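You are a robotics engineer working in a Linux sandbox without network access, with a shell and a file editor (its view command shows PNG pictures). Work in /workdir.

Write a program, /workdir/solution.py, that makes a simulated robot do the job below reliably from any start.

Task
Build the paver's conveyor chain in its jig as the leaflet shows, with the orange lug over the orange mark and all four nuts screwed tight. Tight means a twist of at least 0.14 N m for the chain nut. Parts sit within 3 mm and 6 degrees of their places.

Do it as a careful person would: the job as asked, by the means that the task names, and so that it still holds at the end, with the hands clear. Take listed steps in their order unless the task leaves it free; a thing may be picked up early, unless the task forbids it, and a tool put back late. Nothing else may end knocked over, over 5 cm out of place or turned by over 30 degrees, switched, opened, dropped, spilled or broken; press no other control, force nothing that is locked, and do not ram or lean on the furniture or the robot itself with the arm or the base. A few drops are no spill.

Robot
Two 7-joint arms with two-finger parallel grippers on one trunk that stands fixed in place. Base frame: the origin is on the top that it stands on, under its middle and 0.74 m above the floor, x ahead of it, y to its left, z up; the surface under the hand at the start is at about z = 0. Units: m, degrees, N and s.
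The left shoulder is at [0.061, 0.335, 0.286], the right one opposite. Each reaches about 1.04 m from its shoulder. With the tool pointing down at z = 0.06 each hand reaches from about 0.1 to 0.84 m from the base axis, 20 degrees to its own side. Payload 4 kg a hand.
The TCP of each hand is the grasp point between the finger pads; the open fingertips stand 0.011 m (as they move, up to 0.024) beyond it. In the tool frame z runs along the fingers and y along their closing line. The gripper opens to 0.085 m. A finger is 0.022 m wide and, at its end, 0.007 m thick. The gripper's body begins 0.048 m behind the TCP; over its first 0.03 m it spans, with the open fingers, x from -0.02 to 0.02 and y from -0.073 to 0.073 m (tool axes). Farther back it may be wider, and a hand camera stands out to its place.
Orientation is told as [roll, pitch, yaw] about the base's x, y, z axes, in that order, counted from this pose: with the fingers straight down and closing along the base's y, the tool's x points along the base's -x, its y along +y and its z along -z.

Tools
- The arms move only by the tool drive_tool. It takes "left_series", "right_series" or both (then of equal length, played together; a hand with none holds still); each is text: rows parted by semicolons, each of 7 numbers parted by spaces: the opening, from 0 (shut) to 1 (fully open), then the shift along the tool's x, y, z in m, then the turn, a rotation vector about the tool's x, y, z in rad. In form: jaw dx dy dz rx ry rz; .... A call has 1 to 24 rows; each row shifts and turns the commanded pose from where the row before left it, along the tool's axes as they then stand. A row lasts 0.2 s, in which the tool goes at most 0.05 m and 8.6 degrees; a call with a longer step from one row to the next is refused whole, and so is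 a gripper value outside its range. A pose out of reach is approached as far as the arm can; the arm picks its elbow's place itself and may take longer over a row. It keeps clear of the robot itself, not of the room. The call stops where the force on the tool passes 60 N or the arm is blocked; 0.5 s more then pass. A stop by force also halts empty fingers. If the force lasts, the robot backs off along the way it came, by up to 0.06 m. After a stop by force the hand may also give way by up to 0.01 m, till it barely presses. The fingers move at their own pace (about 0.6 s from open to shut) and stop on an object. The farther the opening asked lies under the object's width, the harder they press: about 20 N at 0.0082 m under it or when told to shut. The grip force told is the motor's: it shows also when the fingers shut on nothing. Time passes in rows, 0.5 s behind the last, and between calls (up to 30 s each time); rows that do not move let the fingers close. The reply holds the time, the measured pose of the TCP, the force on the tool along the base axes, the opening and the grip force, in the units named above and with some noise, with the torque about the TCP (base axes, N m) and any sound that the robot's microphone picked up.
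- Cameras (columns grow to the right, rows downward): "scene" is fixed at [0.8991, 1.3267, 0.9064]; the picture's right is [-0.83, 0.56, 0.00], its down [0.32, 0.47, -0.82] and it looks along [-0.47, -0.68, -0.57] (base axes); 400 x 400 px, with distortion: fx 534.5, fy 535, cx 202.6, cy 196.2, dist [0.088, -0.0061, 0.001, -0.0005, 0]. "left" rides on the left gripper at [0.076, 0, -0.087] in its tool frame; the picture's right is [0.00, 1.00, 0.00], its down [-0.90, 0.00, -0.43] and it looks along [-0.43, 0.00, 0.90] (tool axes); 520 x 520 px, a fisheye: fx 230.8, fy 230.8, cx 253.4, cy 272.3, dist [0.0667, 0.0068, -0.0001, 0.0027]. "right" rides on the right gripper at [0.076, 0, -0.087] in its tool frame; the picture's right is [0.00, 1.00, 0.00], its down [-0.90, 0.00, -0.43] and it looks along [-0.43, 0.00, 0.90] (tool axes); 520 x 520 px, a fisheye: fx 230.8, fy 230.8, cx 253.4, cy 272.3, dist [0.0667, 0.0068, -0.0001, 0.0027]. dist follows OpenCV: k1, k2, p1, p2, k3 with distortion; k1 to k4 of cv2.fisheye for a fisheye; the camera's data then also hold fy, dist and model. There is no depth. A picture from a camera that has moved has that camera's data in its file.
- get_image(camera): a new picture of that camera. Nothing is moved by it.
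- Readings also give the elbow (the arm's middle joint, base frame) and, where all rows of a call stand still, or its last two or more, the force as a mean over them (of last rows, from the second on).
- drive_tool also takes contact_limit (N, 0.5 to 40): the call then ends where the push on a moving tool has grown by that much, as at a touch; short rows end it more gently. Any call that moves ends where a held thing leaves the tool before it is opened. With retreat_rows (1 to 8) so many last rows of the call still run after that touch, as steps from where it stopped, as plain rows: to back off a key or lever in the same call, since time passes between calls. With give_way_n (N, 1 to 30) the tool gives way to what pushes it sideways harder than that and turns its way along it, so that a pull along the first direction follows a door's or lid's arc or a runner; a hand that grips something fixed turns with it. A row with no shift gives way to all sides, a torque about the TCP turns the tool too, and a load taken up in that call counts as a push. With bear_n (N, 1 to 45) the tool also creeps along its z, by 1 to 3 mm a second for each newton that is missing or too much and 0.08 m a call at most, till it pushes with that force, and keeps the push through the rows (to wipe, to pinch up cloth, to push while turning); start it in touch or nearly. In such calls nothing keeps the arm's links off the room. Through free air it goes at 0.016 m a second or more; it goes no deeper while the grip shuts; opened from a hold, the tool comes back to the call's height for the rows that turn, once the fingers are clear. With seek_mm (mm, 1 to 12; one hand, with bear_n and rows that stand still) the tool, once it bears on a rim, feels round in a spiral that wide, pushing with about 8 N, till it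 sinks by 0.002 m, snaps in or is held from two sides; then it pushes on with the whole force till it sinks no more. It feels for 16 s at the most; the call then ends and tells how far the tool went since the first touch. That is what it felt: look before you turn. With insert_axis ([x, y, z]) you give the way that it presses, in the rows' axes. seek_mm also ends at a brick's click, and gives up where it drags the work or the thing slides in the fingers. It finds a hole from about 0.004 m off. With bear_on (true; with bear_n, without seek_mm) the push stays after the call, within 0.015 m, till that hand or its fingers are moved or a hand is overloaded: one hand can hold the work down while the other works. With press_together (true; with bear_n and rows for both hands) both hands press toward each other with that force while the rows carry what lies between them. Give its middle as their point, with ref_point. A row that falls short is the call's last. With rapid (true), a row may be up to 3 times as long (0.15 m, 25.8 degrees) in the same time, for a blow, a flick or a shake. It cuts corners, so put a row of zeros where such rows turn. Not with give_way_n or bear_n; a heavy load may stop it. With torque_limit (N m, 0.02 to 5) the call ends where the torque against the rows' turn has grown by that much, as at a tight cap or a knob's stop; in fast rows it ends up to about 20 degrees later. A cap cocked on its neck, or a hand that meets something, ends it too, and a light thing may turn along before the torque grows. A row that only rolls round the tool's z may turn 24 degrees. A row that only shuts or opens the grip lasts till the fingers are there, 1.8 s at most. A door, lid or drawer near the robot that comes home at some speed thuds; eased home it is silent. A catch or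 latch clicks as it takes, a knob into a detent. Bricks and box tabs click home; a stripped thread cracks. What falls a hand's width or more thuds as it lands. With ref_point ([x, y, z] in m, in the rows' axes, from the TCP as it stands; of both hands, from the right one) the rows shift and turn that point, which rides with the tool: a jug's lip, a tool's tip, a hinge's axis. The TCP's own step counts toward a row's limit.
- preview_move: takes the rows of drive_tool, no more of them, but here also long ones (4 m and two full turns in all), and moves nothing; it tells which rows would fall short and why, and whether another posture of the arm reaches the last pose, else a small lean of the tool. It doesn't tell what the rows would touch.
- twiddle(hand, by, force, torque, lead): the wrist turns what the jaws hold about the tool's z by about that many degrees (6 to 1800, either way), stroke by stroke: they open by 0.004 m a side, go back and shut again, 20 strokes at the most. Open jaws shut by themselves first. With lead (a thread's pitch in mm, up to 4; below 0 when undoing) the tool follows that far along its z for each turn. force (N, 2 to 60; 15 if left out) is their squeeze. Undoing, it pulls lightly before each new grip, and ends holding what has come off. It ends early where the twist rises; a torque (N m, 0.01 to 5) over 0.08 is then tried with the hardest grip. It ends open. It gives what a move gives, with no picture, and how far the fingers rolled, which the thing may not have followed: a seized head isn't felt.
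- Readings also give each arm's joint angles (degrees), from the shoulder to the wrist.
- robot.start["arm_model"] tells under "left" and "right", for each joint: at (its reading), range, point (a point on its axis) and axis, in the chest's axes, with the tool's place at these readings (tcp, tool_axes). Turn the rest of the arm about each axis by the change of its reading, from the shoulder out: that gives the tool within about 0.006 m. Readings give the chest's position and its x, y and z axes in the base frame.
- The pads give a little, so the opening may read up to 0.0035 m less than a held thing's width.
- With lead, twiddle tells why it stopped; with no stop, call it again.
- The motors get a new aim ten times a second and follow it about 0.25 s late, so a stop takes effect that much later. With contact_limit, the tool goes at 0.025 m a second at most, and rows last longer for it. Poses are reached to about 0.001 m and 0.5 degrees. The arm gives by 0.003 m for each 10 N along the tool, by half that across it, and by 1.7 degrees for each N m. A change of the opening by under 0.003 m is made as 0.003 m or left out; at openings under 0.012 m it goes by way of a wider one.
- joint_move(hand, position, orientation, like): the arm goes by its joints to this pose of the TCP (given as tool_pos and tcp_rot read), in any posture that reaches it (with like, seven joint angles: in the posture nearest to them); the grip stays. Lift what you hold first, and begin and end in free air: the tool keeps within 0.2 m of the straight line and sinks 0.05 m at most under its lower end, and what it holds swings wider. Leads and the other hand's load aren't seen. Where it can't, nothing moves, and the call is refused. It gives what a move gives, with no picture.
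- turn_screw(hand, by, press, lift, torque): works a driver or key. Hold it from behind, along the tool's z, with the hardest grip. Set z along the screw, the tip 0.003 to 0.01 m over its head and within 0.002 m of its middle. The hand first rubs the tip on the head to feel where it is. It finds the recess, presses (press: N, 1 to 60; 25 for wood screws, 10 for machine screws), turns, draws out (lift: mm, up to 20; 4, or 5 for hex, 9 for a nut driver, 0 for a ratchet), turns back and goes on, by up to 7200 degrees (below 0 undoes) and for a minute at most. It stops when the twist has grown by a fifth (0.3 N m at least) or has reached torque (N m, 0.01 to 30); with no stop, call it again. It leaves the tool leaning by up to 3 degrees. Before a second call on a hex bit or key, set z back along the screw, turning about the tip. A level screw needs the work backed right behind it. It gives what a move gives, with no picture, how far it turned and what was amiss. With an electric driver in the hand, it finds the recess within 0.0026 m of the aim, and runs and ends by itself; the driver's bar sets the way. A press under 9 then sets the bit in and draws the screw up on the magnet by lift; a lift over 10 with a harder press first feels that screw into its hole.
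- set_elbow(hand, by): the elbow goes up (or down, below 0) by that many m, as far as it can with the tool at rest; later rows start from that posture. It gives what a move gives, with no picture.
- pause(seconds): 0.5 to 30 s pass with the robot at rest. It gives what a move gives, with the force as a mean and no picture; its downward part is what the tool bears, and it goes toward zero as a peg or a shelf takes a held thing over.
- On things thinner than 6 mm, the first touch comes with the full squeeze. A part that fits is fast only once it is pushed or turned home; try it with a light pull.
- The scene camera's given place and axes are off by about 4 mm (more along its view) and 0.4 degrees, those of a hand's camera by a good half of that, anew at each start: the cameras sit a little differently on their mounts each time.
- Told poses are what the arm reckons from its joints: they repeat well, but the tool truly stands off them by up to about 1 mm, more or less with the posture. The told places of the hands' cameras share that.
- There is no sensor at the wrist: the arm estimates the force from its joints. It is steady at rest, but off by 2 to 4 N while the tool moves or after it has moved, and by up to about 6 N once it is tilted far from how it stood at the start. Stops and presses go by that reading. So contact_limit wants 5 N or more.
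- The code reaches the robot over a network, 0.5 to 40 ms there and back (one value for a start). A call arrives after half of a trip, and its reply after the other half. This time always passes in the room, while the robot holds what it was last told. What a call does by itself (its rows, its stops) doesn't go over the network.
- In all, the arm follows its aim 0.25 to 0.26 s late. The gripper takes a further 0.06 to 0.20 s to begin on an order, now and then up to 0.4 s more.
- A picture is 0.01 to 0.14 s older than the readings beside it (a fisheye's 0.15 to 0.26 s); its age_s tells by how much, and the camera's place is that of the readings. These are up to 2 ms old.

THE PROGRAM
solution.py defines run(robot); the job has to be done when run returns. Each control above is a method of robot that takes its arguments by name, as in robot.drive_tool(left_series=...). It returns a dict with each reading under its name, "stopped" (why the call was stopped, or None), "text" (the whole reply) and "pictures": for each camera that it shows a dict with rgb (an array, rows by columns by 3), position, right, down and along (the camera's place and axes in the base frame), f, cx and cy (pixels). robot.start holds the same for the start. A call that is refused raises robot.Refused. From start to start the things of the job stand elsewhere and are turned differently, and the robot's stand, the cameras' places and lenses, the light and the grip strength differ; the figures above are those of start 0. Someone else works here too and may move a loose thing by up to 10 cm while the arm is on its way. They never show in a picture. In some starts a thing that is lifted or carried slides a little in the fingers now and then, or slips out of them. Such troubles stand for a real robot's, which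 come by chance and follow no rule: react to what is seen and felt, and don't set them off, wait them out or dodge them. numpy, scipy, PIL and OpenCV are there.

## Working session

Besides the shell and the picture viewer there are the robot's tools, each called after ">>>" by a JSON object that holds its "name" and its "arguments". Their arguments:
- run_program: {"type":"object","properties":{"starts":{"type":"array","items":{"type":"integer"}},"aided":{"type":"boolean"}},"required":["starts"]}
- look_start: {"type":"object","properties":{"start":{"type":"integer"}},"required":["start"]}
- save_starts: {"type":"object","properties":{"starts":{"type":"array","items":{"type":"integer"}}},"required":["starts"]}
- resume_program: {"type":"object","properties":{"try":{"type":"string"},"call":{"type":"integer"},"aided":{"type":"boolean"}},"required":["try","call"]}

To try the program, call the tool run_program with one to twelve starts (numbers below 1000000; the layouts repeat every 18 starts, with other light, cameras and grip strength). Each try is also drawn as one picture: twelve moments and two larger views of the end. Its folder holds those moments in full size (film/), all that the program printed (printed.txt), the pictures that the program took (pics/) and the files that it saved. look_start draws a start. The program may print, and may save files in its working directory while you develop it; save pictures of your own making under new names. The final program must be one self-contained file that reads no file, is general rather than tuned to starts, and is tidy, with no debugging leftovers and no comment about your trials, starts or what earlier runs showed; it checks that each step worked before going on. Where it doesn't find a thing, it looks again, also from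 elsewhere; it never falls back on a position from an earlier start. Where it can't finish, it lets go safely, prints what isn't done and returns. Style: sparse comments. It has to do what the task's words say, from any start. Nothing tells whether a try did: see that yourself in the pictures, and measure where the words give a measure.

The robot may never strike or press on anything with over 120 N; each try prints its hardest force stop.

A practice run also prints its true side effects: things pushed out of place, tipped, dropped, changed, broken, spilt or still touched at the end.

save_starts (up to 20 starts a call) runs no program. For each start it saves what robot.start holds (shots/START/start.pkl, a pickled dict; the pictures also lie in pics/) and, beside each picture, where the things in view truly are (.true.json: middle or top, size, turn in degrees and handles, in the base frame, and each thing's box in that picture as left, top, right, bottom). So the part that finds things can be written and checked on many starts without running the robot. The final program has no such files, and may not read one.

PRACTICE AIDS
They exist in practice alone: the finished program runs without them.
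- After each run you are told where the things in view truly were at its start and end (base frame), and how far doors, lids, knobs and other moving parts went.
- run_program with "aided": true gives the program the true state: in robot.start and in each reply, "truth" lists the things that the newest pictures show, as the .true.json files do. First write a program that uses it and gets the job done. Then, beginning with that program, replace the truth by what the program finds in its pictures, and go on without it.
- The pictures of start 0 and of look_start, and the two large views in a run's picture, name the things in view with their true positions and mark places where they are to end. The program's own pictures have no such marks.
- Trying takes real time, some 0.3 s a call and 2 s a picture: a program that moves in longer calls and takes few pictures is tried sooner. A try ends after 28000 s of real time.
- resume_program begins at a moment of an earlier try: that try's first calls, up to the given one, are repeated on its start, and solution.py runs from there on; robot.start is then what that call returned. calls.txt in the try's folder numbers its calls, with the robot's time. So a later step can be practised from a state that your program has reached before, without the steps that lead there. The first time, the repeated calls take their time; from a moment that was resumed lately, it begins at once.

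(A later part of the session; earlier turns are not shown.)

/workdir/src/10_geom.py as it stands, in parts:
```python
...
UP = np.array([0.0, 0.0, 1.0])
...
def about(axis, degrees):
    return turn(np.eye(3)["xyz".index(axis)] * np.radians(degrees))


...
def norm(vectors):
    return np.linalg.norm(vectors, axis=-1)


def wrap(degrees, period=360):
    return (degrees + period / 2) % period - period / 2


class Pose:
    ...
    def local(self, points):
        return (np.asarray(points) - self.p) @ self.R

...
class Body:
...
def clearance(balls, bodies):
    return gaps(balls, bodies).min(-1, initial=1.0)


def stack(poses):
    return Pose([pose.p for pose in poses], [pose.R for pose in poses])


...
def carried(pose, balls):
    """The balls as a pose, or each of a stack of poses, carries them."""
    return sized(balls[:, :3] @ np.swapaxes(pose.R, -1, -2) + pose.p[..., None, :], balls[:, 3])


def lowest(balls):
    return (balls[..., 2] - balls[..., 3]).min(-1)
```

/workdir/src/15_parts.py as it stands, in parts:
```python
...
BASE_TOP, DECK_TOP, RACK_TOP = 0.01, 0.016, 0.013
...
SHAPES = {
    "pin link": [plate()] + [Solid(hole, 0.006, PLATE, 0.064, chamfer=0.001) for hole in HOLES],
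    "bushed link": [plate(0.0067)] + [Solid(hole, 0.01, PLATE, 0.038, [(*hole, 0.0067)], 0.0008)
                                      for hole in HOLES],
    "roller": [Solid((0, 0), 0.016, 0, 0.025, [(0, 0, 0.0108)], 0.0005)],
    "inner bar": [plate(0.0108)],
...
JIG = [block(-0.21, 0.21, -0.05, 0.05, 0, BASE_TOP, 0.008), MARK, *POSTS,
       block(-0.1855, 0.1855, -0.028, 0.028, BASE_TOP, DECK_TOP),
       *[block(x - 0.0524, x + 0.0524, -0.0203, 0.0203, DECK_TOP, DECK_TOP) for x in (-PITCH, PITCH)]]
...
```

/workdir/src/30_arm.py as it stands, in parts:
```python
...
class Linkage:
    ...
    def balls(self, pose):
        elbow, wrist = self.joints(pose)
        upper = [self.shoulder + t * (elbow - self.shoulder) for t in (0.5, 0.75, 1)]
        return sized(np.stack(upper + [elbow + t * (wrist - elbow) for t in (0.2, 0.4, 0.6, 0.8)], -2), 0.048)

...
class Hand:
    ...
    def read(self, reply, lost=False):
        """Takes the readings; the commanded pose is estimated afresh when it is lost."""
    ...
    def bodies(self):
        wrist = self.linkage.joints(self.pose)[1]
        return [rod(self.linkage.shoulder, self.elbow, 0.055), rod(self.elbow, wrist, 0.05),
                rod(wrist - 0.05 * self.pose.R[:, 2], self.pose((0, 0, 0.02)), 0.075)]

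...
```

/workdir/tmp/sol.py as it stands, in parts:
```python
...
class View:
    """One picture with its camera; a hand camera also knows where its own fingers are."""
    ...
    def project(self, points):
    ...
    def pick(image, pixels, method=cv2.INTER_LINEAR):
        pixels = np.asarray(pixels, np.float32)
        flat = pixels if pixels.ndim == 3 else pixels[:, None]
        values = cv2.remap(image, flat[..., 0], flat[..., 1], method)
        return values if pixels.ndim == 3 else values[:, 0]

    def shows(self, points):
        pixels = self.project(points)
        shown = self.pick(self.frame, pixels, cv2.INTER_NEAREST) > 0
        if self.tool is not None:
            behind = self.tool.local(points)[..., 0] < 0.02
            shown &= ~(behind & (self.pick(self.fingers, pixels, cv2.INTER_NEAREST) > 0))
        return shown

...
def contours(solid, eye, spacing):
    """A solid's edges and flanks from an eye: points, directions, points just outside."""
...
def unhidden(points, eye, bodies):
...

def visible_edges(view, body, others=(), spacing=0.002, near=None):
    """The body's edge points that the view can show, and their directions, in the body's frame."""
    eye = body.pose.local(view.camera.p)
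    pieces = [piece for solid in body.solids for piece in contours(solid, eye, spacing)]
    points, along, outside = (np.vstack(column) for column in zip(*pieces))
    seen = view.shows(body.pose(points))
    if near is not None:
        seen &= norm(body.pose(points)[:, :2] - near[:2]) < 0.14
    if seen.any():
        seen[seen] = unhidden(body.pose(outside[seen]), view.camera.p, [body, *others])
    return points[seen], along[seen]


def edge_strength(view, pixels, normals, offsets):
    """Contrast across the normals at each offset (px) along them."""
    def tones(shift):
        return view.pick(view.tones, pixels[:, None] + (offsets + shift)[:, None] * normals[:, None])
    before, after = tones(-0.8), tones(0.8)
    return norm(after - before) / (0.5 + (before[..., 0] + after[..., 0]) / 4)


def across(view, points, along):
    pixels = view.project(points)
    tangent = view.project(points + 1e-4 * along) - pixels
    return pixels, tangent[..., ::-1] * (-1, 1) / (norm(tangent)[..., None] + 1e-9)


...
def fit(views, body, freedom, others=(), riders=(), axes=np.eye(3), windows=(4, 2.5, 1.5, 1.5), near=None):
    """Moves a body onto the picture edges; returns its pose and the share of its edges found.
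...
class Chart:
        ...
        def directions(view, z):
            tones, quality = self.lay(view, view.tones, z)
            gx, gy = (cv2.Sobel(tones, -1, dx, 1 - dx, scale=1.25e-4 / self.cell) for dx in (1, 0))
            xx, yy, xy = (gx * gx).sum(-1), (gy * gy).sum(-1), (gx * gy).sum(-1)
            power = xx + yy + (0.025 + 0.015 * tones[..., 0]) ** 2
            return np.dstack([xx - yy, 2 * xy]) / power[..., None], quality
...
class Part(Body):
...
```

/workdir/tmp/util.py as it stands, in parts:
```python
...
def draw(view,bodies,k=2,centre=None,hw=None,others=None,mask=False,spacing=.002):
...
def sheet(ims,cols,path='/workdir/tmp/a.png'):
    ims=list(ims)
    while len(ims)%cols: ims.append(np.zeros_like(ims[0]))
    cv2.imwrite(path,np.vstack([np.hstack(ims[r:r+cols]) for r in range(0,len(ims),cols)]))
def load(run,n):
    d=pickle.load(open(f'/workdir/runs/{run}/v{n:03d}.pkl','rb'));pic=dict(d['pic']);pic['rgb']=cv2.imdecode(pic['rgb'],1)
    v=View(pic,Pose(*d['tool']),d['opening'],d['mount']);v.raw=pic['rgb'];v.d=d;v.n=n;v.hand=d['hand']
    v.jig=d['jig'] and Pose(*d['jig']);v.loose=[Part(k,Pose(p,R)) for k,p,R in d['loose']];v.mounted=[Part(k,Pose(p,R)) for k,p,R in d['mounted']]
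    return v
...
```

```bash
cd /workdir && grep -n -A32 "STEP 17" runs/012_start29/dbg.txt | cut -c1-330; grep -n -B3 -A14 "hunt" runs/012_start21/dbg.txt | cut -c1-200 | head -70; for r in 010_start1 012_start25 012_start26; do echo $r; grep -A22 " hunt" runs/$r/dbg.txt | grep -E "hunt|look" | cut -c1-100; done
```

```text
523: 731.0 STEP 17 nut 0.5 0.06 call 399
524- 731.0  plan left [437.36 460.55  -0.  ] cost 1.0 pitch 0 yaw -105 
525- 737.8   look 72 left [437.3 460.4 116.2] w 33.3
526- 737.8      fit nut [437.36 460.55  -0.  ] [ 0.52  0.18 -0.  ] [-0.    0.   -1.08] 0.84
527- 742.5     drive 6 z 26.3 miss [-0.2   0.25  0.18] [-0.05 -0.22  0.12] F [0.9 1.  0.1] w 33.3 
528- 743.6     jaws 0 w 19.2 31.9 F [0.7 0.7 0.2]
529- 744.8     drive 3 z 116.3 miss [0.54 0.25 0.68] [ 0.26  0.17 -0.06] F [ 0.   0.5 -2.1] w 19.2 
530- 747.5   look 73 left [388.4 187.7 116.2] w 19.2
531- 747.5      fit nut [388.41 187.39  89.7 ] [ 1.16 -0.47  0.  ] [ 0.13 -0.1   2.64] 0.61
532- 747.5      fit jig [349.02 216.41   0.19] [ 0.65  0.08 -0.04] [ 0.    0.   -0.03] 0.61
533- 747.5      fit pin link [394.65 261.87  10.16] [-0.05 -0.08 -0.  ] [ 0.   -0.   -0.02] 0.69
534- 747.5      fit pin link [304.01 171.14  10.16] [ 0.07  0.01 -0.  ] [-0.  0.  0.] 0.79
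535- 747.5      fit bushed link [348.9  215.73  16.16] [ 0.02  0.05 -0.  ] [-0.    0.    0.02] 0.44
536- 747.5      fit bushed link [439.   306.86  16.16] [ 0.16 -0.02 -0.  ] [0.   0.   0.01] 0.67
537- 747.5      fit roller [417.08 285.2   22.16] [0. 0. 0.] [0. 0. 0.] 0.00
538- 747.5      fit roller [372.44 239.74  22.16] [0. 0. 0.] [0. 0. 0.] 0.00
539- 747.5      fit roller [326.   193.62  22.16] [0. 0. 0.] [0. 0. 0.] 0.00
540- 747.5      fit inner bar [440.03 307.07  47.16] [-0.09 -0.08  0.  ] [0.   0.   0.13] 0.99
541- 747.5      fit inner bar [350.37 216.28  47.16] [-0.01  0.09  0.  ] [ 0.   -0.    0.07] 0.89
542- 747.5      fit outer bar [304.93 171.54  54.16] [-0.09 -0.06 -0.  ] [ 0. -0. -0.] 0.55
543- 747.5      fit lug bar [395.09 262.37  54.16] [-0.2  -0.18  0.  ] [-0.    0.    0.01] 0.69
544- 747.5      fit nut [416.21 285.21  60.16] [ 0.08 -0.08  0.  ] [ 0.  0. -0.] 0.59
545- 748.9     drive 2 z 116.5 miss [-1.08  0.35 -0.55] [-0.23 -0.08  0.  ] F [ 0.5 -0.9 -0.6] w 19.2 
546- 751.1     drive 8 z 92.7 miss [-0.28 -0.55  3.74] [-0.13 -0.1   0.  ] F [-0.2  1.6  1. ] w 19.2 stopped in row 7 (left hand): the force on the tool changed by as much as was asked; the commanded pose now lies on the row's line, as far along as the tool got
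547- 751.1     twiddle {'hand': 'left', 'by': 1800, 'torque': 0.25, 'lead': 1.75} [0.3724, 0.2377, 0.0911] [0.2, 0.5, -55.5] 0.0293 None | ['fingers rolled: 1030.0', 'strokes: 6']
548- 814.4     twiddle {'hand': 'left', 'by': 1800, 'torque': 0.25, 'lead': 1.75} [0.3719, 0.2374, 0.086] [0.6, -0.6, -65.1] 0.0293 None | ['fingers rolled: 910.0', 'strokes: 6']
549- 884.6     twiddle {'hand': 'left', 'by': 1800, 'torque': 0.25, 'lead': 1.75} [0.3721, 0.238, 0.0844] [-0.3, 0.0, 121.5] 0.0293 the twist at the wrist rose to the torque asked for | ['fingers rolled: 219.0', 'strokes: 4', 'stopped: the twist at the wrist rose to the torque asked for']
550- 921.5     jaws 0.033 w 33.3 0.0 F [ 0.7  1.  -0.2]
551- 922.2     drive 1 z 113.4 miss [ 0.2  -0.3   0.57] [-0.09 -0.05 -0.  ] F [ 0.   1.4 -1.7] w 33.3 
552- 922.9   look 74 left [372.4 238.  113.6] w 33.3
553- 922.9      fit jig [349.43 216.93   0.16] [-0.56  0.07 -0.32] [-0.    0.   -0.02] 0.74
554- 922.9      fit pin link [394.24 261.42   9.83] [-0.06  0.21  0.  ] [-0.   -0.   -0.02] 0.65
555- 922.9      fit pin link [303.59 170.87   9.83] [0.06 0.08 0.  ] [-0.    0.    0.02] 0.51
94- 173.5     drive 3 z 114.5 miss [ 0.52 -0.36 -0.2 ] [ 0.    0.   -0.25] F [0.2 1.2 1.3] w 0.0 stopped in row 3 (left hand): the held thing left the tool; the commanded pose is now the measured one
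95- 173.5   TROUBLE in fetch : lifting the bushed link was stopped: stopped in row 3 (left hand): the held thing left the tool; the commanded pose is now the measured one
96- 174.6     jaws 0.05 w 49.5 0.0 F [0.3 0.9 1. ]
97: 174.6  hunt [0.29 0.52 0.11]
98- 175.7     drive 3 z 170.0 miss [ 0.3 -0.4  0.9] [0.02 0.22 0.1 ] F [-0.8  0.5  1.2] w 49.5 
99- 178.0   look 29 left [286.5 524.4 169.8] w 49.5
100- 178.0  search -> missing {}
101- 178.0  plan left [277.73 515.65   0.  ] cost 0.8 pitch 0 yaw -134 
102- 185.4   look 30 left [277.  516.2 115. ] w 49.5
103- 185.4      fit nut [376.26 435.44  -0.  ] [ 0.    0.39 -0.  ] [-0.    0.    0.33] 0.67
104- 185.4      fit bushed link [277.73 515.65   0.  ] [-0.06  0.73  0.  ] [ 0.   -0.    0.17] 0.61
105- 190.1     drive 6 z 24.5 miss [-0.16 -0.15  0.3 ] [ 0.1   0.2  -0.37] F [-0.9  1.6  3.9] w 49.5 
106- 191.7     jaws 0 w 36.0 24.2 F [-1.   0.9  3.5]
107- 192.8     drive 3 z 114.5 miss [-0.73 -0.15  0.7 ] [ 0.02  0.14 -0.19] F [ 0.1  1.5 -1.2] w 36.0 
108- 196.3   look 31 left [429.3 254.8 115.5] w 36.0
109- 196.3      fit bushed link [429.32 254.82  90.8 ] [ 0.67 -1.33  0.51] [-0.2  -0.76 -0.52] 0.67
110- 196.3      fit jig [348.47 217.78   0.04] [-0.37  0.08  0.49] [ 0.   -0.    0.02] 0.69
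111- 196.3      fit pin link [393.81 262.02  10.53] [-0.03  0.04  0.  ] [ 0.   -0.    0.03] 0.68
--
130- 215.4     drive 3 z 116.9 miss [0.41 0.58 1.03] [ 0.04 -0.09 -0.08] F [0.2 0.3 1.7] w 0.0 stopped in row 3 (left hand): the held thing left the tool; the commanded pose is now the measured one
131- 215.4   TROUBLE in fetch : lifting the bushed link was stopped: stopped in row 3 (left hand): the held thing left the tool; the commanded pose is now the measured one
132- 216.5     jaws 0.05 w 50.4 0.1 F [0.2 0.2 1.7]
133: 216.5  hunt [0.29 0.38 0.12]
134- 217.6     drive 3 z 170.0 miss [0.27 0.39 0.4 ] [ 0.05 -0.08  0.01] F [-0.9  1.4  0.7] w 50.4 
135- 218.3   look 34 left [322.6 392.4 169.9] w 50.4
136- 218.3  search -> missing {'bushed link': 1}
137- 222.8   look 35 left [322.7 392.2 170.2] w 50.4
138- 222.8  search -> missing {'bushed link': 1}
139- 227.6   look 36 left [322.1 391.6 169.7] w 50.4
140- 227.6  search -> missing {'bushed link': 1}
141- 230.6   look 37 left [304.2 215.8 220.4] w 50.4
142- 235.2   look 38 left [139.6  83.6 221. ] w 50.4
143- 237.9   look 39 left [284.4 -93.3 220.7] w 50.4
144- 241.4   look 40 left [468.4 196.8 220.8] w 50.4
145- 243.9   look 41 left [594.4 405.5 220.2] w 50.4
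146- 247.9   look 42 left [454.3 586.5 220.4] w 50.4
147- 250.6   look 43 left [266.7 503.8 219.9] w 50.4
--
152- 266.7   look 46 right [ 251.4 -139.1  219.7] w 85.2
153- 266.7  search -> missing {'bushed link': 1}
154- 266.7   TROUBLE in choose : no bushed link is to be seen
155: 266.7  hunt [0.29 0.38 0.12]
156- 272.3   look 47 right [247.8 261.1 170.5] w 85.2
157- 272.3  search -> missing {'bushed link': 1}
158- 276.8   look 48 right [248.  260.8 170.6] w 85.2
159- 276.8  search -> missing {'bushed link': 1}
160- 283.2   look 49 right [248.  261.1 170.6] w 85.2
161- 283.2  search -> missing {'bushed link': 1}
162- 283.2     NO WAY right [ 0.32 -0.38  0.5 ]
163: 283.2   TROUBLE in hunt : the right arm finds no way to its rest
164- 283.2   TROUBLE in step : the right arm finds no way to its rest
165- 283.2 END real 348
010_start1
 112.3  hunt [0.56 0.3  0.04]
 115.6   look 20 left [557.6 298.5 170.3] w 84.8
 119.5   look 21 left [638.7 351.1 132. ] w 84.8
 129.6   look 22 left [341.5 271.3 132.7] w 75.6
 132.4  hunt [0.4  0.26 0.13]
 135.8   look 23 left [396.3 261.3 170.3] w 85.2
 140.4   look 24 left [396.3 261.  169.9] w 85.2
 145.2   look 25 left [396.5 261.1 170.2] w 85.2
 153.2   look 26 left [304.3 215.8 220.6] w 85.2
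 157.0   look 27 left [139.5  83.1 220.8] w 85.2
 159.7   look 28 left [285.2 -93.4 220.3] w 85.2
 163.8   look 29 left [468.6 196.9 220.5] w 85.2
 166.3   look 30 left [594.5 404.5 220.2] w 85.2
 169.8   look 31 left [454.2 586.1 219.7] w 85.2
 172.5   look 32 left [266.  504.1 220.3] w 85.2
 184.3   look 33 right [137.4 102.3 219.5] w 85.2
 186.6   look 34 right [170.1 -84.3 219.7] w 85.2
 189.4   look 35 right [ 251.7 -139.7  219.4] w 85.2
 189.4  hunt [0.5  0.48 0.  ]
 195.1   look 36 right [355.1 214.7 169.2] w 85.2
 199.6   look 37 right [354.7 214.8 169.1] w 85.2
 206.6   look 38 right [355.4 214.8 169.4] w 85.2
 206.6   TROUBLE in hunt : the right arm finds no way to its rest
012_start25
 171.4  hunt [0.57 0.37 0.12]
 174.1   look 29 left [568.6 372.9 170.8] w 50.4
 178.6   look 30 left [569.  373.  170.5] w 50.4
 183.3   look 31 left [568.5 373.1 170.9] w 50.4
 191.6   look 32 left [304.8 216.  219.6] w 50.4
 194.8   look 33 left [139.8  83.2 219.8] w 50.4
 197.4   look 34 left [285.4 -93.3 219.5] w 50.4
 200.9   look 35 left [468.4 197.5 219. ] w 50.4
 204.8   look 36 left [594.4 405.8 218.3] w 50.4
 208.8   look 37 left [453.7 586.2 218. ] w 50.4
 211.5   look 38 left [266.9 503.7 218. ] w 50.4
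 223.8   look 39 right [137.3 103.5 219.4] w 85.3
 226.1   look 40 right [170.1 -83.5 219.5] w 85.3
 228.2   look 41 right [ 251.3 -139.1  219.2] w 85.3
 233.0   look 42 right [255.1 400.7 116. ] w 50.0
012_start26
 128.9  hunt [0.53 0.5  0.13]
 134.7   look 23 left [527.4 504.5 170.1] w 85.1
 138.8   look 24 left [530.9 503.6 132.1] w 85.1
 150.7   look 25 left [253.2 181.3 132.2] w 75.6
 158.9   look 26 left [306.8 171.5 100.5] w 85.1
 201.4  hunt [0.32 0.35 0.11]
 204.2   look 31 left [329.6 348.5 170.4] w 50.5
 209.9   look 32 left [318.7 346.4 115.5] w 50.5
 218.9   look 33 left [433.4 254.5 115.2] w 36.1
 227.6   look 34 left [441.4 307.6 111.8] w 49.8
 301.1  hunt [0.4  0.21 0.12]
 305.2   look 42 left [399.7 210.7 169.4] w 46.4
 309.4   look 43 left [400.1 210.9 169.8] w 46.4
 313.5   look 44 left [399.6 210.8 169.7] w 46.4
 316.3   look 45 left [304.6 215.9 219.5] w 46.4
 319.5   look 46 left [140.5  82.4 220.2] w 46.4
 322.4   look 47 left [285.9 -93.2 219.7] w 46.4
 325.7   look 48 left [468.8 197.6 219.6] w 46.4
 328.3   look 49 left [594.4 405.7 219.8] w 46.4
 330.9   look 50 left [453.8 586.3 220.4] w 46.4
 333.6   look 51 left [266.8 503.8 220.1] w 46.4
 343.5   look 52 right [137.1 102.7 219.4] w 85.1
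 345.9   look 53 right [169.2 -84.5 219.5] w 85.1
 348.1   look 54 right [ 251.1 -140.4  219.2] w 85.1
 354.3   look 55 right [291.5  -1.4 119.4] w 46.4
 436.6  hunt [0.15 0.35 0.  ]
 436.6   TROUBLE in hunt : the right arm finds no way to its rest
```

```bash
cd /workdir && python - <<'P'
import re
s=open('src/20_vision.py').read()
old=s[s.index('def visible_edges'):s.index('def edge_strength')]
new='''def all_contours(body, eye, spacing):
    pieces = [piece for solid in body.solids for piece in contours(solid, body.pose.local(eye), spacing)]
    return [np.vstack(column) for column in zip(*pieces)]


def visible_edges(view, body, others=(), spacing=0.002, near=None):
    """The body's edge points that the view can show, and their directions, in the body's frame."""
    points, along, outside = all_contours(body, view.camera.p, spacing)
    seen = view.shows(body.pose(points))
    if near is not None:
        seen &= norm(body.pose(points)[:, :2] - near[:2]) < 0.14
    if seen.any():
        seen[seen] = unhidden(body.pose(outside[seen]), view.camera.p, [body, *others])
    return points[seen], along[seen]


'''
open('src/20_vision.py','w').write(s.replace(old,new))
P
cat > src/27_stray.py <<'P'


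# ---------------------------------------------------------------- finding a fallen part

RESTS = {"pin link": (0, 101.5), "bushed link": (0, 104, 104, 180), "roller": (0, 90), "nut": (0, 90)}
SIGHTS = np.array([about("z", 137.508 * k) @ about("y", np.degrees(np.arccos(1 - (k + 0.5) / 80))) @ UP
                   for k in range(160)])
BINS = 8


def middle(kind):
    return np.mean([Part(kind, Pose()).balls()[:, :3].min(0), Part(kind, Pose()).balls()[:, :3].max(0)], 0)


@functools.cache
def templates(kind):
    """For each direction of sight, edge points (about the shape's middle) with their directions."""
    body, centre, found = Body(SHAPES[kind]), middle(kind), []
    for eye in centre + 0.25 * SIGHTS:
        points, along, outside = all_contours(body, eye, 0.002)
        edges = np.hstack([points - centre, along])[unhidden(outside, eye, [body])]
        found.append(edges[np.linspace(0, len(edges) - 1, 48).astype(int)])
    return np.array(found)


def direction_bins(normals):
    return np.round(np.arctan2(normals[..., 1], normals[..., 0]) * BINS / np.pi).astype(int) % BINS


def strange_edges(view, known):
    """For each direction, the picture's edge pixels that belong to none of the known bodies."""
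    tones = cv2.GaussianBlur(view.tones, (3, 3), 0.6)
    gain = 200 / (0.5 + np.maximum(tones[..., :1], 0) / 2)
    gx, gy = ((cv2.Sobel(tones, -1, dx, 1 - dx) * gain).astype(np.int16) for dx in (1, 0))
    edges = (cv2.Canny(gx, gy, 40, 80, L2gradient=True) > 0) & (view.open > 0)
    gx, gy = gx.astype(float), gy.astype(float)
    angle = np.arctan2(2 * (gx * gy).sum(-1), (gx * gx - gy * gy).sum(-1)) / 2 * BINS / np.pi
    explained = np.zeros((BINS, *edges.shape), np.uint8)
    for body in known:
        points, along = visible_edges(view, body, [other for other in known if other is not body])
        if len(points):
            pixels, normals = across(view, body.pose(points), along @ body.pose.R.T)
            explained[(direction_bins(normals), *np.round(pixels).astype(int).T[::-1])] = 1
    facing = [abs(wrap(angle - k, BINS)) for k in range(BINS)]
    for k in range(BINS):
        edges &= ~((cv2.dilate(explained[k], np.ones((5, 5), np.uint8)) > 0) & (facing[k] < 1.5))
    return [edges & (facing[k] < 1) for k in range(BINS)]


class StraySearch:
    """Looks for a part in any attitude by climbing from random guesses to the unexplained edges."""

    def __init__(self, views, known):
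        self.views, self.known = views, known
        self.chance = np.random.default_rng(0)
        edges = [strange_edges(view, known) for view in views]
        self.distances = [np.array([cv2.distanceTransform((~layer).astype(np.uint8), cv2.DIST_L2, 3)
                                    for layer in layers]) for layers in edges]

    def scores(self, kind, poses, tolerance):
        total, count = 0, 0
        for view, distance in zip(self.views, self.distances):
            sight = ((view.camera.p - poses.p)[:, None] @ poses.R)[:, 0]
            edges = templates(kind)[(sight @ SIGHTS.T).argmax(1)][:, ::2 if tolerance > 4 else 1]
            points, along = (half @ poses.R.transpose(0, 2, 1) for half in np.split(edges, 2, -1))
            pixels, normals = across(view, points + poses.p[:, None], along)
            column, row = np.moveaxis(np.round(pixels).astype(int).clip(0, view.size - 1), -1, 0)
            shown = view.open[row, column] > 0
            miss = distance[direction_bins(normals), row, column]
            total = total + (shown * np.maximum(1 - (miss / tolerance) ** 2, 0)).mean(1)
            count = count + shown.mean(1)
        return total / (count + 0.7)

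    def guesses(self, kind, centre, radius, count, tumbled):
        """Poses of the part's middle, mostly where all views show edges of many directions."""
        spots = self.chance.uniform((-radius, -radius, 0.005), (radius, radius, 0.03 + 0.05 * tumbled), (100000, 3))
        spots[:, :2] += centre[:2]
        variety = [np.where(view.shows(spots), View.pick(np.exp(-distance / 12).mean(0), view.project(
            spots)[None].reshape(100, -1, 2)).ravel(), 0.25) for view, distance in zip(self.views, self.distances)]
        weight = np.prod(variety, 0) ** (4 / len(variety))
        spots = self.chance.choice(spots, count, p=weight / weight.sum())
        if tumbled:
            return Pose(spots, Rotation.random(count, self.chance).as_matrix())
        angles = np.column_stack([self.chance.choice(RESTS.get(kind, [0]), count), self.chance.uniform(0, 360, count)])
        R = Rotation.from_euler("xz", angles, degrees=True).as_matrix()
        rim = Part(kind, Pose()).balls()[:, :3] - middle(kind)
        spots[:, 2] = self.chance.choice((0, 0, RACK_TOP), count) - (R[:, 2] @ rim.T).min(1)
        return Pose(spots, R)

    def climb(self, kind, poses):
        size = 0.01 + norm(middle(kind) - SHAPES[kind][0].high)
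        for keep, tolerance in ((500, 8), (300, 8), (200, 6), (120, 5), (80, 4), (50, 3), (30, 3), (20, 2.5)):
            best = np.argsort(-self.scores(kind, poses, tolerance))[:keep]
            poses = Pose(poses.p[best], poses.R[best])
            for _ in range(2):
                steps = self.chance.normal(0, 4e-4 * tolerance, (12, keep, 6)) * np.sign(np.arange(12))[:, None, None]
                turns = Rotation.from_rotvec(steps[..., 3:].reshape(-1, 3) / size).as_matrix().reshape(12, keep, 3, 3)
                p, R = poses.p + steps[..., :3], turns @ poses.R
                scores = self.scores(kind, Pose(p.reshape(-1, 3), R.reshape(-1, 3, 3)), tolerance)
                best = scores.reshape(12, keep).argmax(0), np.arange(keep)
                poses = Pose(p[best], R[best])
        return [Pose(p, R) @ Pose(-middle(kind)) for p, R in zip(poses.p, poses.R)]

    def verified(self, kind, pose):
        """The part as fitted from this pose; its score is 0 if it could not lie there."""
        pose, support = fit(self.views, Part(kind, pose), (0.005, 0.005, 0.005, 0.1, 0.1, 0.1), self.known)
        part = Part(kind, pose)
        rim = carried(pose, part.balls())
        gap = min(lowest(rim), clearance(rim, self.known))
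        seen = sum(len(visible_edges(view, part, self.known)[0]) > 24 for view in self.views)
        if -0.004 < gap < 0.004 + RACK_TOP and seen > 1:
            fresh = self.scores(kind, stack([pose @ Pose(middle(kind))]), 2.5)[0]
            part.score = support + 0.5 * fresh
            part.dbg = (support, fresh, gap)
        return part

    def find(self, kind, centre, radius):
        found = []
        for tumbled, count in ((False, 20000), (True, 40000)):
            poses = self.climb(kind, self.guesses(kind, centre, radius, count, tumbled))
            found += [self.verified(kind, pose) for pose in poses[:8]]
            best = max(found, key=lambda part: part.score)
            if best.score > 0.9:
                break
        return best if best.score > 0.7 else None
P
cat src/10_geom.py src/15_parts.py src/20_vision.py src/25_find.py src/27_stray.py src/30_arm.py > tmp/sol.py
cat > tmp/s1.py <<'P'
from util import *
import sol
CASES=[('010_start1',[23,24,25],'pin link',(.4,.26)),('012_start21',[34,35,36],'bushed link',(.29,.38)),('012_start25',[29,30,31],'bushed link',(.57,.37)),('012_start26',[42,43,44],'roller',(.4,.21))]
ims=[];em=[]
for run,ns,kind,c in CASES:
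    V=[load(run,n) for n in ns];v=V[-1];known=[Body(JIG,v.jig)]+v.loose+v.mounted
    t=time.time();templates(kind);t1=time.time();S=StraySearch(V,known);t2=time.time()
    for tum,cnt in((False,20000),(True,40000)):
        t3=time.time();P=S.climb(kind,S.guesses(kind,np.array(c),.18,cnt,tum));t4=time.time()
        F=[S.verified(kind,p) for p in P[:8]]
        print(run,tum,'t %.1f %.1f %.1f %.1f'%(t1-t,t2-t1,t4-t3,time.time()-t4))
        for f in F[:8]:print('    ',f.pose.p*1e3,round(f.pose.tilt),round(f.score,2),np.array(getattr(f,'dbg',0)))
        if not tum: b=max(F,key=lambda f:f.score)
    ims+=[draw(v,[b],2.5,b.pose.p,60) for v in V]
    e=np.any(strange_edges(V[0],known),0);im=V[0].raw[...,::-1].copy();im[e]=(0,0,255);em.append(im)
sheet(ims,6);sheet(em,2,'/workdir/tmp/b.png')
P
cd tmp && python s1.py
```

```text
Traceback (most recent call last):
  File "/workdir/tmp/s1.py", line 9, in <module>
    t3=time.time();P=S.climb(kind,S.guesses(kind,np.array(c),.18,cnt,tum));t4=time.time()
                                  ~~~~~~~~~^^^^^^^^^^^^^^^^^^^^^^^^^^^^^^
  File "/workdir/tmp/sol.py", line 784, in guesses
    variety = [np.where(view.shows(spots), View.pick(np.exp(-distance / 12).mean(0), view.project(
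                        ~~~~~~~~~~^^^^^^^
  File "/workdir/tmp/sol.py", line 284, in shows
    shown = self.pick(self.frame, pixels, cv2.INTER_NEAREST) > 0
            ~~~~~~~~~^^^^^^^^^^^^^^^^^^^^^^^^^^^^^^^^^^^^^^^
  File "/workdir/tmp/sol.py", line 279, in pick
    values = cv2.remap(image, flat[..., 0], flat[..., 1], method)
cv2.error: OpenCV(4.12.0) /io/opencv/modules/imgproc/src/imgwarp.cpp:1713: error: (-215:Assertion failed) dst.cols < SHRT_MAX && dst.rows < SHRT_MAX && src.cols < SHRT_MAX && src.rows < SHRT_MAX in function 'remap'
```

```bash
cd /workdir && python - <<'P'
s=open('src/27_stray.py').read()
old=s[s.index("        spots = self.chance.uniform("):s.index("        if tumbled:")]
new='''        spots = self.chance.uniform((-radius, -radius, 0.005), (radius, radius, 0.03 + 0.05 * tumbled), (300, 300, 3))
        spots[..., :2] += centre[:2]
        variety = [np.where(view.shows(spots), View.pick(np.exp(-distance / 12).mean(0), view.project(spots)), 0.25)
                   for view, distance in zip(self.views, self.distances)]
        weight = np.prod(variety, 0).ravel().astype(float) ** (4 / len(variety))
        spots = self.chance.choice(spots.reshape(-1, 3), count, p=weight / weight.sum())
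'''
open('src/27_stray.py','w').write(s.replace(old,new))
P
cat src/10_geom.py src/15_parts.py src/20_vision.py src/25_find.py src/27_stray.py src/30_arm.py > tmp/sol.py; cd tmp && python s1.py
```

```text
010_start1 False t 0.4 0.4 0.9 0.4
     [473.98  95.2   35.43] 115 0.78 [ 0.57  0.43 -0.  ]
     [555.45 198.67  30.41] 118 0.0 0
     [470.78  96.13  38.68] 115 0.8 [0.58 0.43 0.  ]
     [568.96 201.72  19.1 ] 105 0.73 [ 0.52  0.42 -0.  ]
     [557.83 205.27  32.65] 96 0.62 [0.43 0.37 0.01]
     [563.99 205.89  22.4 ] 105 0.7 [0.48 0.44 0.  ]
     [551.9  198.6   37.32] 115 0.71 [0.5  0.42 0.  ]
     [575.56 200.29   1.36] 10 0.0 0
010_start1 True t 0.4 0.4 1.2 0.4
     [563.46 184.04  26.32] 56 0.82 [ 0.58  0.48 -0.  ]
     [555.02 144.76 -16.1 ] 48 0.0 0
     [542.16 144.09  -2.99] 48 0.0 0
     [541.2  165.92  16.39] 139 0.0 0
     [552.39 196.55  42.46] 140 0.0 0
     [542.4  170.67  34.59] 126 0.0 0
     [552.39 165.84  14.75] 29 0.71 [ 0.52  0.38 -0.  ]
     [525.97 164.18  43.55] 108 0.0 0
012_start21 False t 0.6 0.5 0.9 0.7
     [295.12 398.93  19.55] 106 0.82 [ 0.57  0.51 -0.  ]
     [295.09 399.14  19.46] 107 0.82 [ 0.58  0.49 -0.  ]
     [295.13 399.08  19.44] 107 0.83 [ 0.58  0.49 -0.  ]
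     [295.14 398.95  19.59] 106 0.83 [ 0.57  0.51 -0.  ]
     [295.15 398.98  19.5 ] 106 0.82 [ 0.57  0.5  -0.  ]
     [295.13 398.99  19.53] 106 0.83 [ 0.58  0.5  -0.  ]
     [295.16 398.86  19.66] 106 0.82 [ 0.57  0.51 -0.  ]
     [295.24 398.02  15.75] 100 0.0 0
012_start21 True t 0.6 0.5 1.3 0.7
     [294.61 398.49  12.12] 97 0.0 0
     [295.2  398.82  19.84] 106 0.78 [ 0.53  0.51 -0.  ]
     [294.64 398.36  12.61] 98 0.0 0
     [295.03 399.28  19.41] 107 0.83 [ 0.58  0.5  -0.  ]
     [295.33 399.59  14.32] 97 0.0 0
     [295.08 399.1   19.71] 107 0.82 [ 0.58  0.5  -0.  ]
     [300.62 398.5   32.22] 103 0.58 [ 0.38  0.41 -0.  ]
     [295.16 398.43  20.74] 105 0.74 [ 0.5   0.48 -0.  ]
012_start25 False t 0.0 0.4 0.9 0.6
     [653.99 437.49  17.68] 105 0.99 [ 0.7   0.57 -0.  ]
     [590.4  201.64  11.23] 112 0.0 0
     [597.51 232.89   9.03] 8 0.61 [0.4  0.42 0.  ]
     [581.37 197.46  14.61] 109 0.0 0
     [581.48 197.71  14.89] 109 0.0 0
     [585.97 243.28  13.13] 109 0.0 0
     [598.16 211.54  16.93] 109 0.0 0
     [583.95 193.34   2.6 ] 108 0.0 0
012_start25 True t 0.0 0.4 1.2 0.6
     [557.17 230.35  20.55] 75 0.0 0
     [564.13 234.74  11.56] 77 0.0 0
     [574.63 221.4   16.57] 72 0.0 0
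     [567.13 240.54  18.11] 77 0.0 0
     [570.63 250.53  40.29] 75 0.0 0
     [578.01 214.85  -6.72] 73 0.0 0
     [596.2  205.51  11.74] 113 0.0 0
     [583.62 259.9   27.15] 77 0.0 0
012_start26 False t 0.1 0.6 0.8 0.3
     [385.34 108.75  14.29] 89 1.08 [ 0.78  0.61 -0.  ]
     [385.42 108.84  14.38] 89 1.07 [ 0.77  0.6  -0.  ]
     [385.38 108.7   14.04] 89 1.07 [ 0.77  0.59 -0.  ]
     [402.62  91.22  14.47] 91 1.09 [ 0.79  0.62 -0.  ]
     [385.35 108.76  14.36] 89 1.06 [ 0.76  0.59 -0.  ]
     [385.35 108.73  14.31] 89 1.06 [ 0.76  0.6  -0.  ]
     [385.39 108.88  14.34] 89 1.06 [ 0.77  0.6  -0.  ]
     [385.36 108.66  14.17] 89 1.06 [ 0.76  0.61 -0.  ]
012_start26 True t 0.1 0.6 1.1 0.2
     [385.34 108.76  14.22] 89 1.07 [ 0.77  0.62 -0.  ]
     [385.35 108.81  14.36] 89 1.08 [ 0.79  0.59 -0.  ]
     [402.66  91.12  14.31] 91 1.09 [ 0.79  0.6  -0.  ]
     [385.37 108.6   14.02] 89 1.07 [ 0.77  0.6  -0.  ]
     [402.63  91.16  14.25] 91 1.08 [ 0.79  0.59 -0.  ]
     [402.52  91.08  14.35] 90 1.08 [ 0.79  0.59 -0.  ]
     [402.68  91.09  14.43] 91 1.07 [ 0.79  0.57 -0.  ]
     [402.61  91.12  14.25] 91 1.07 [ 0.77  0.6  -0.  ]
```

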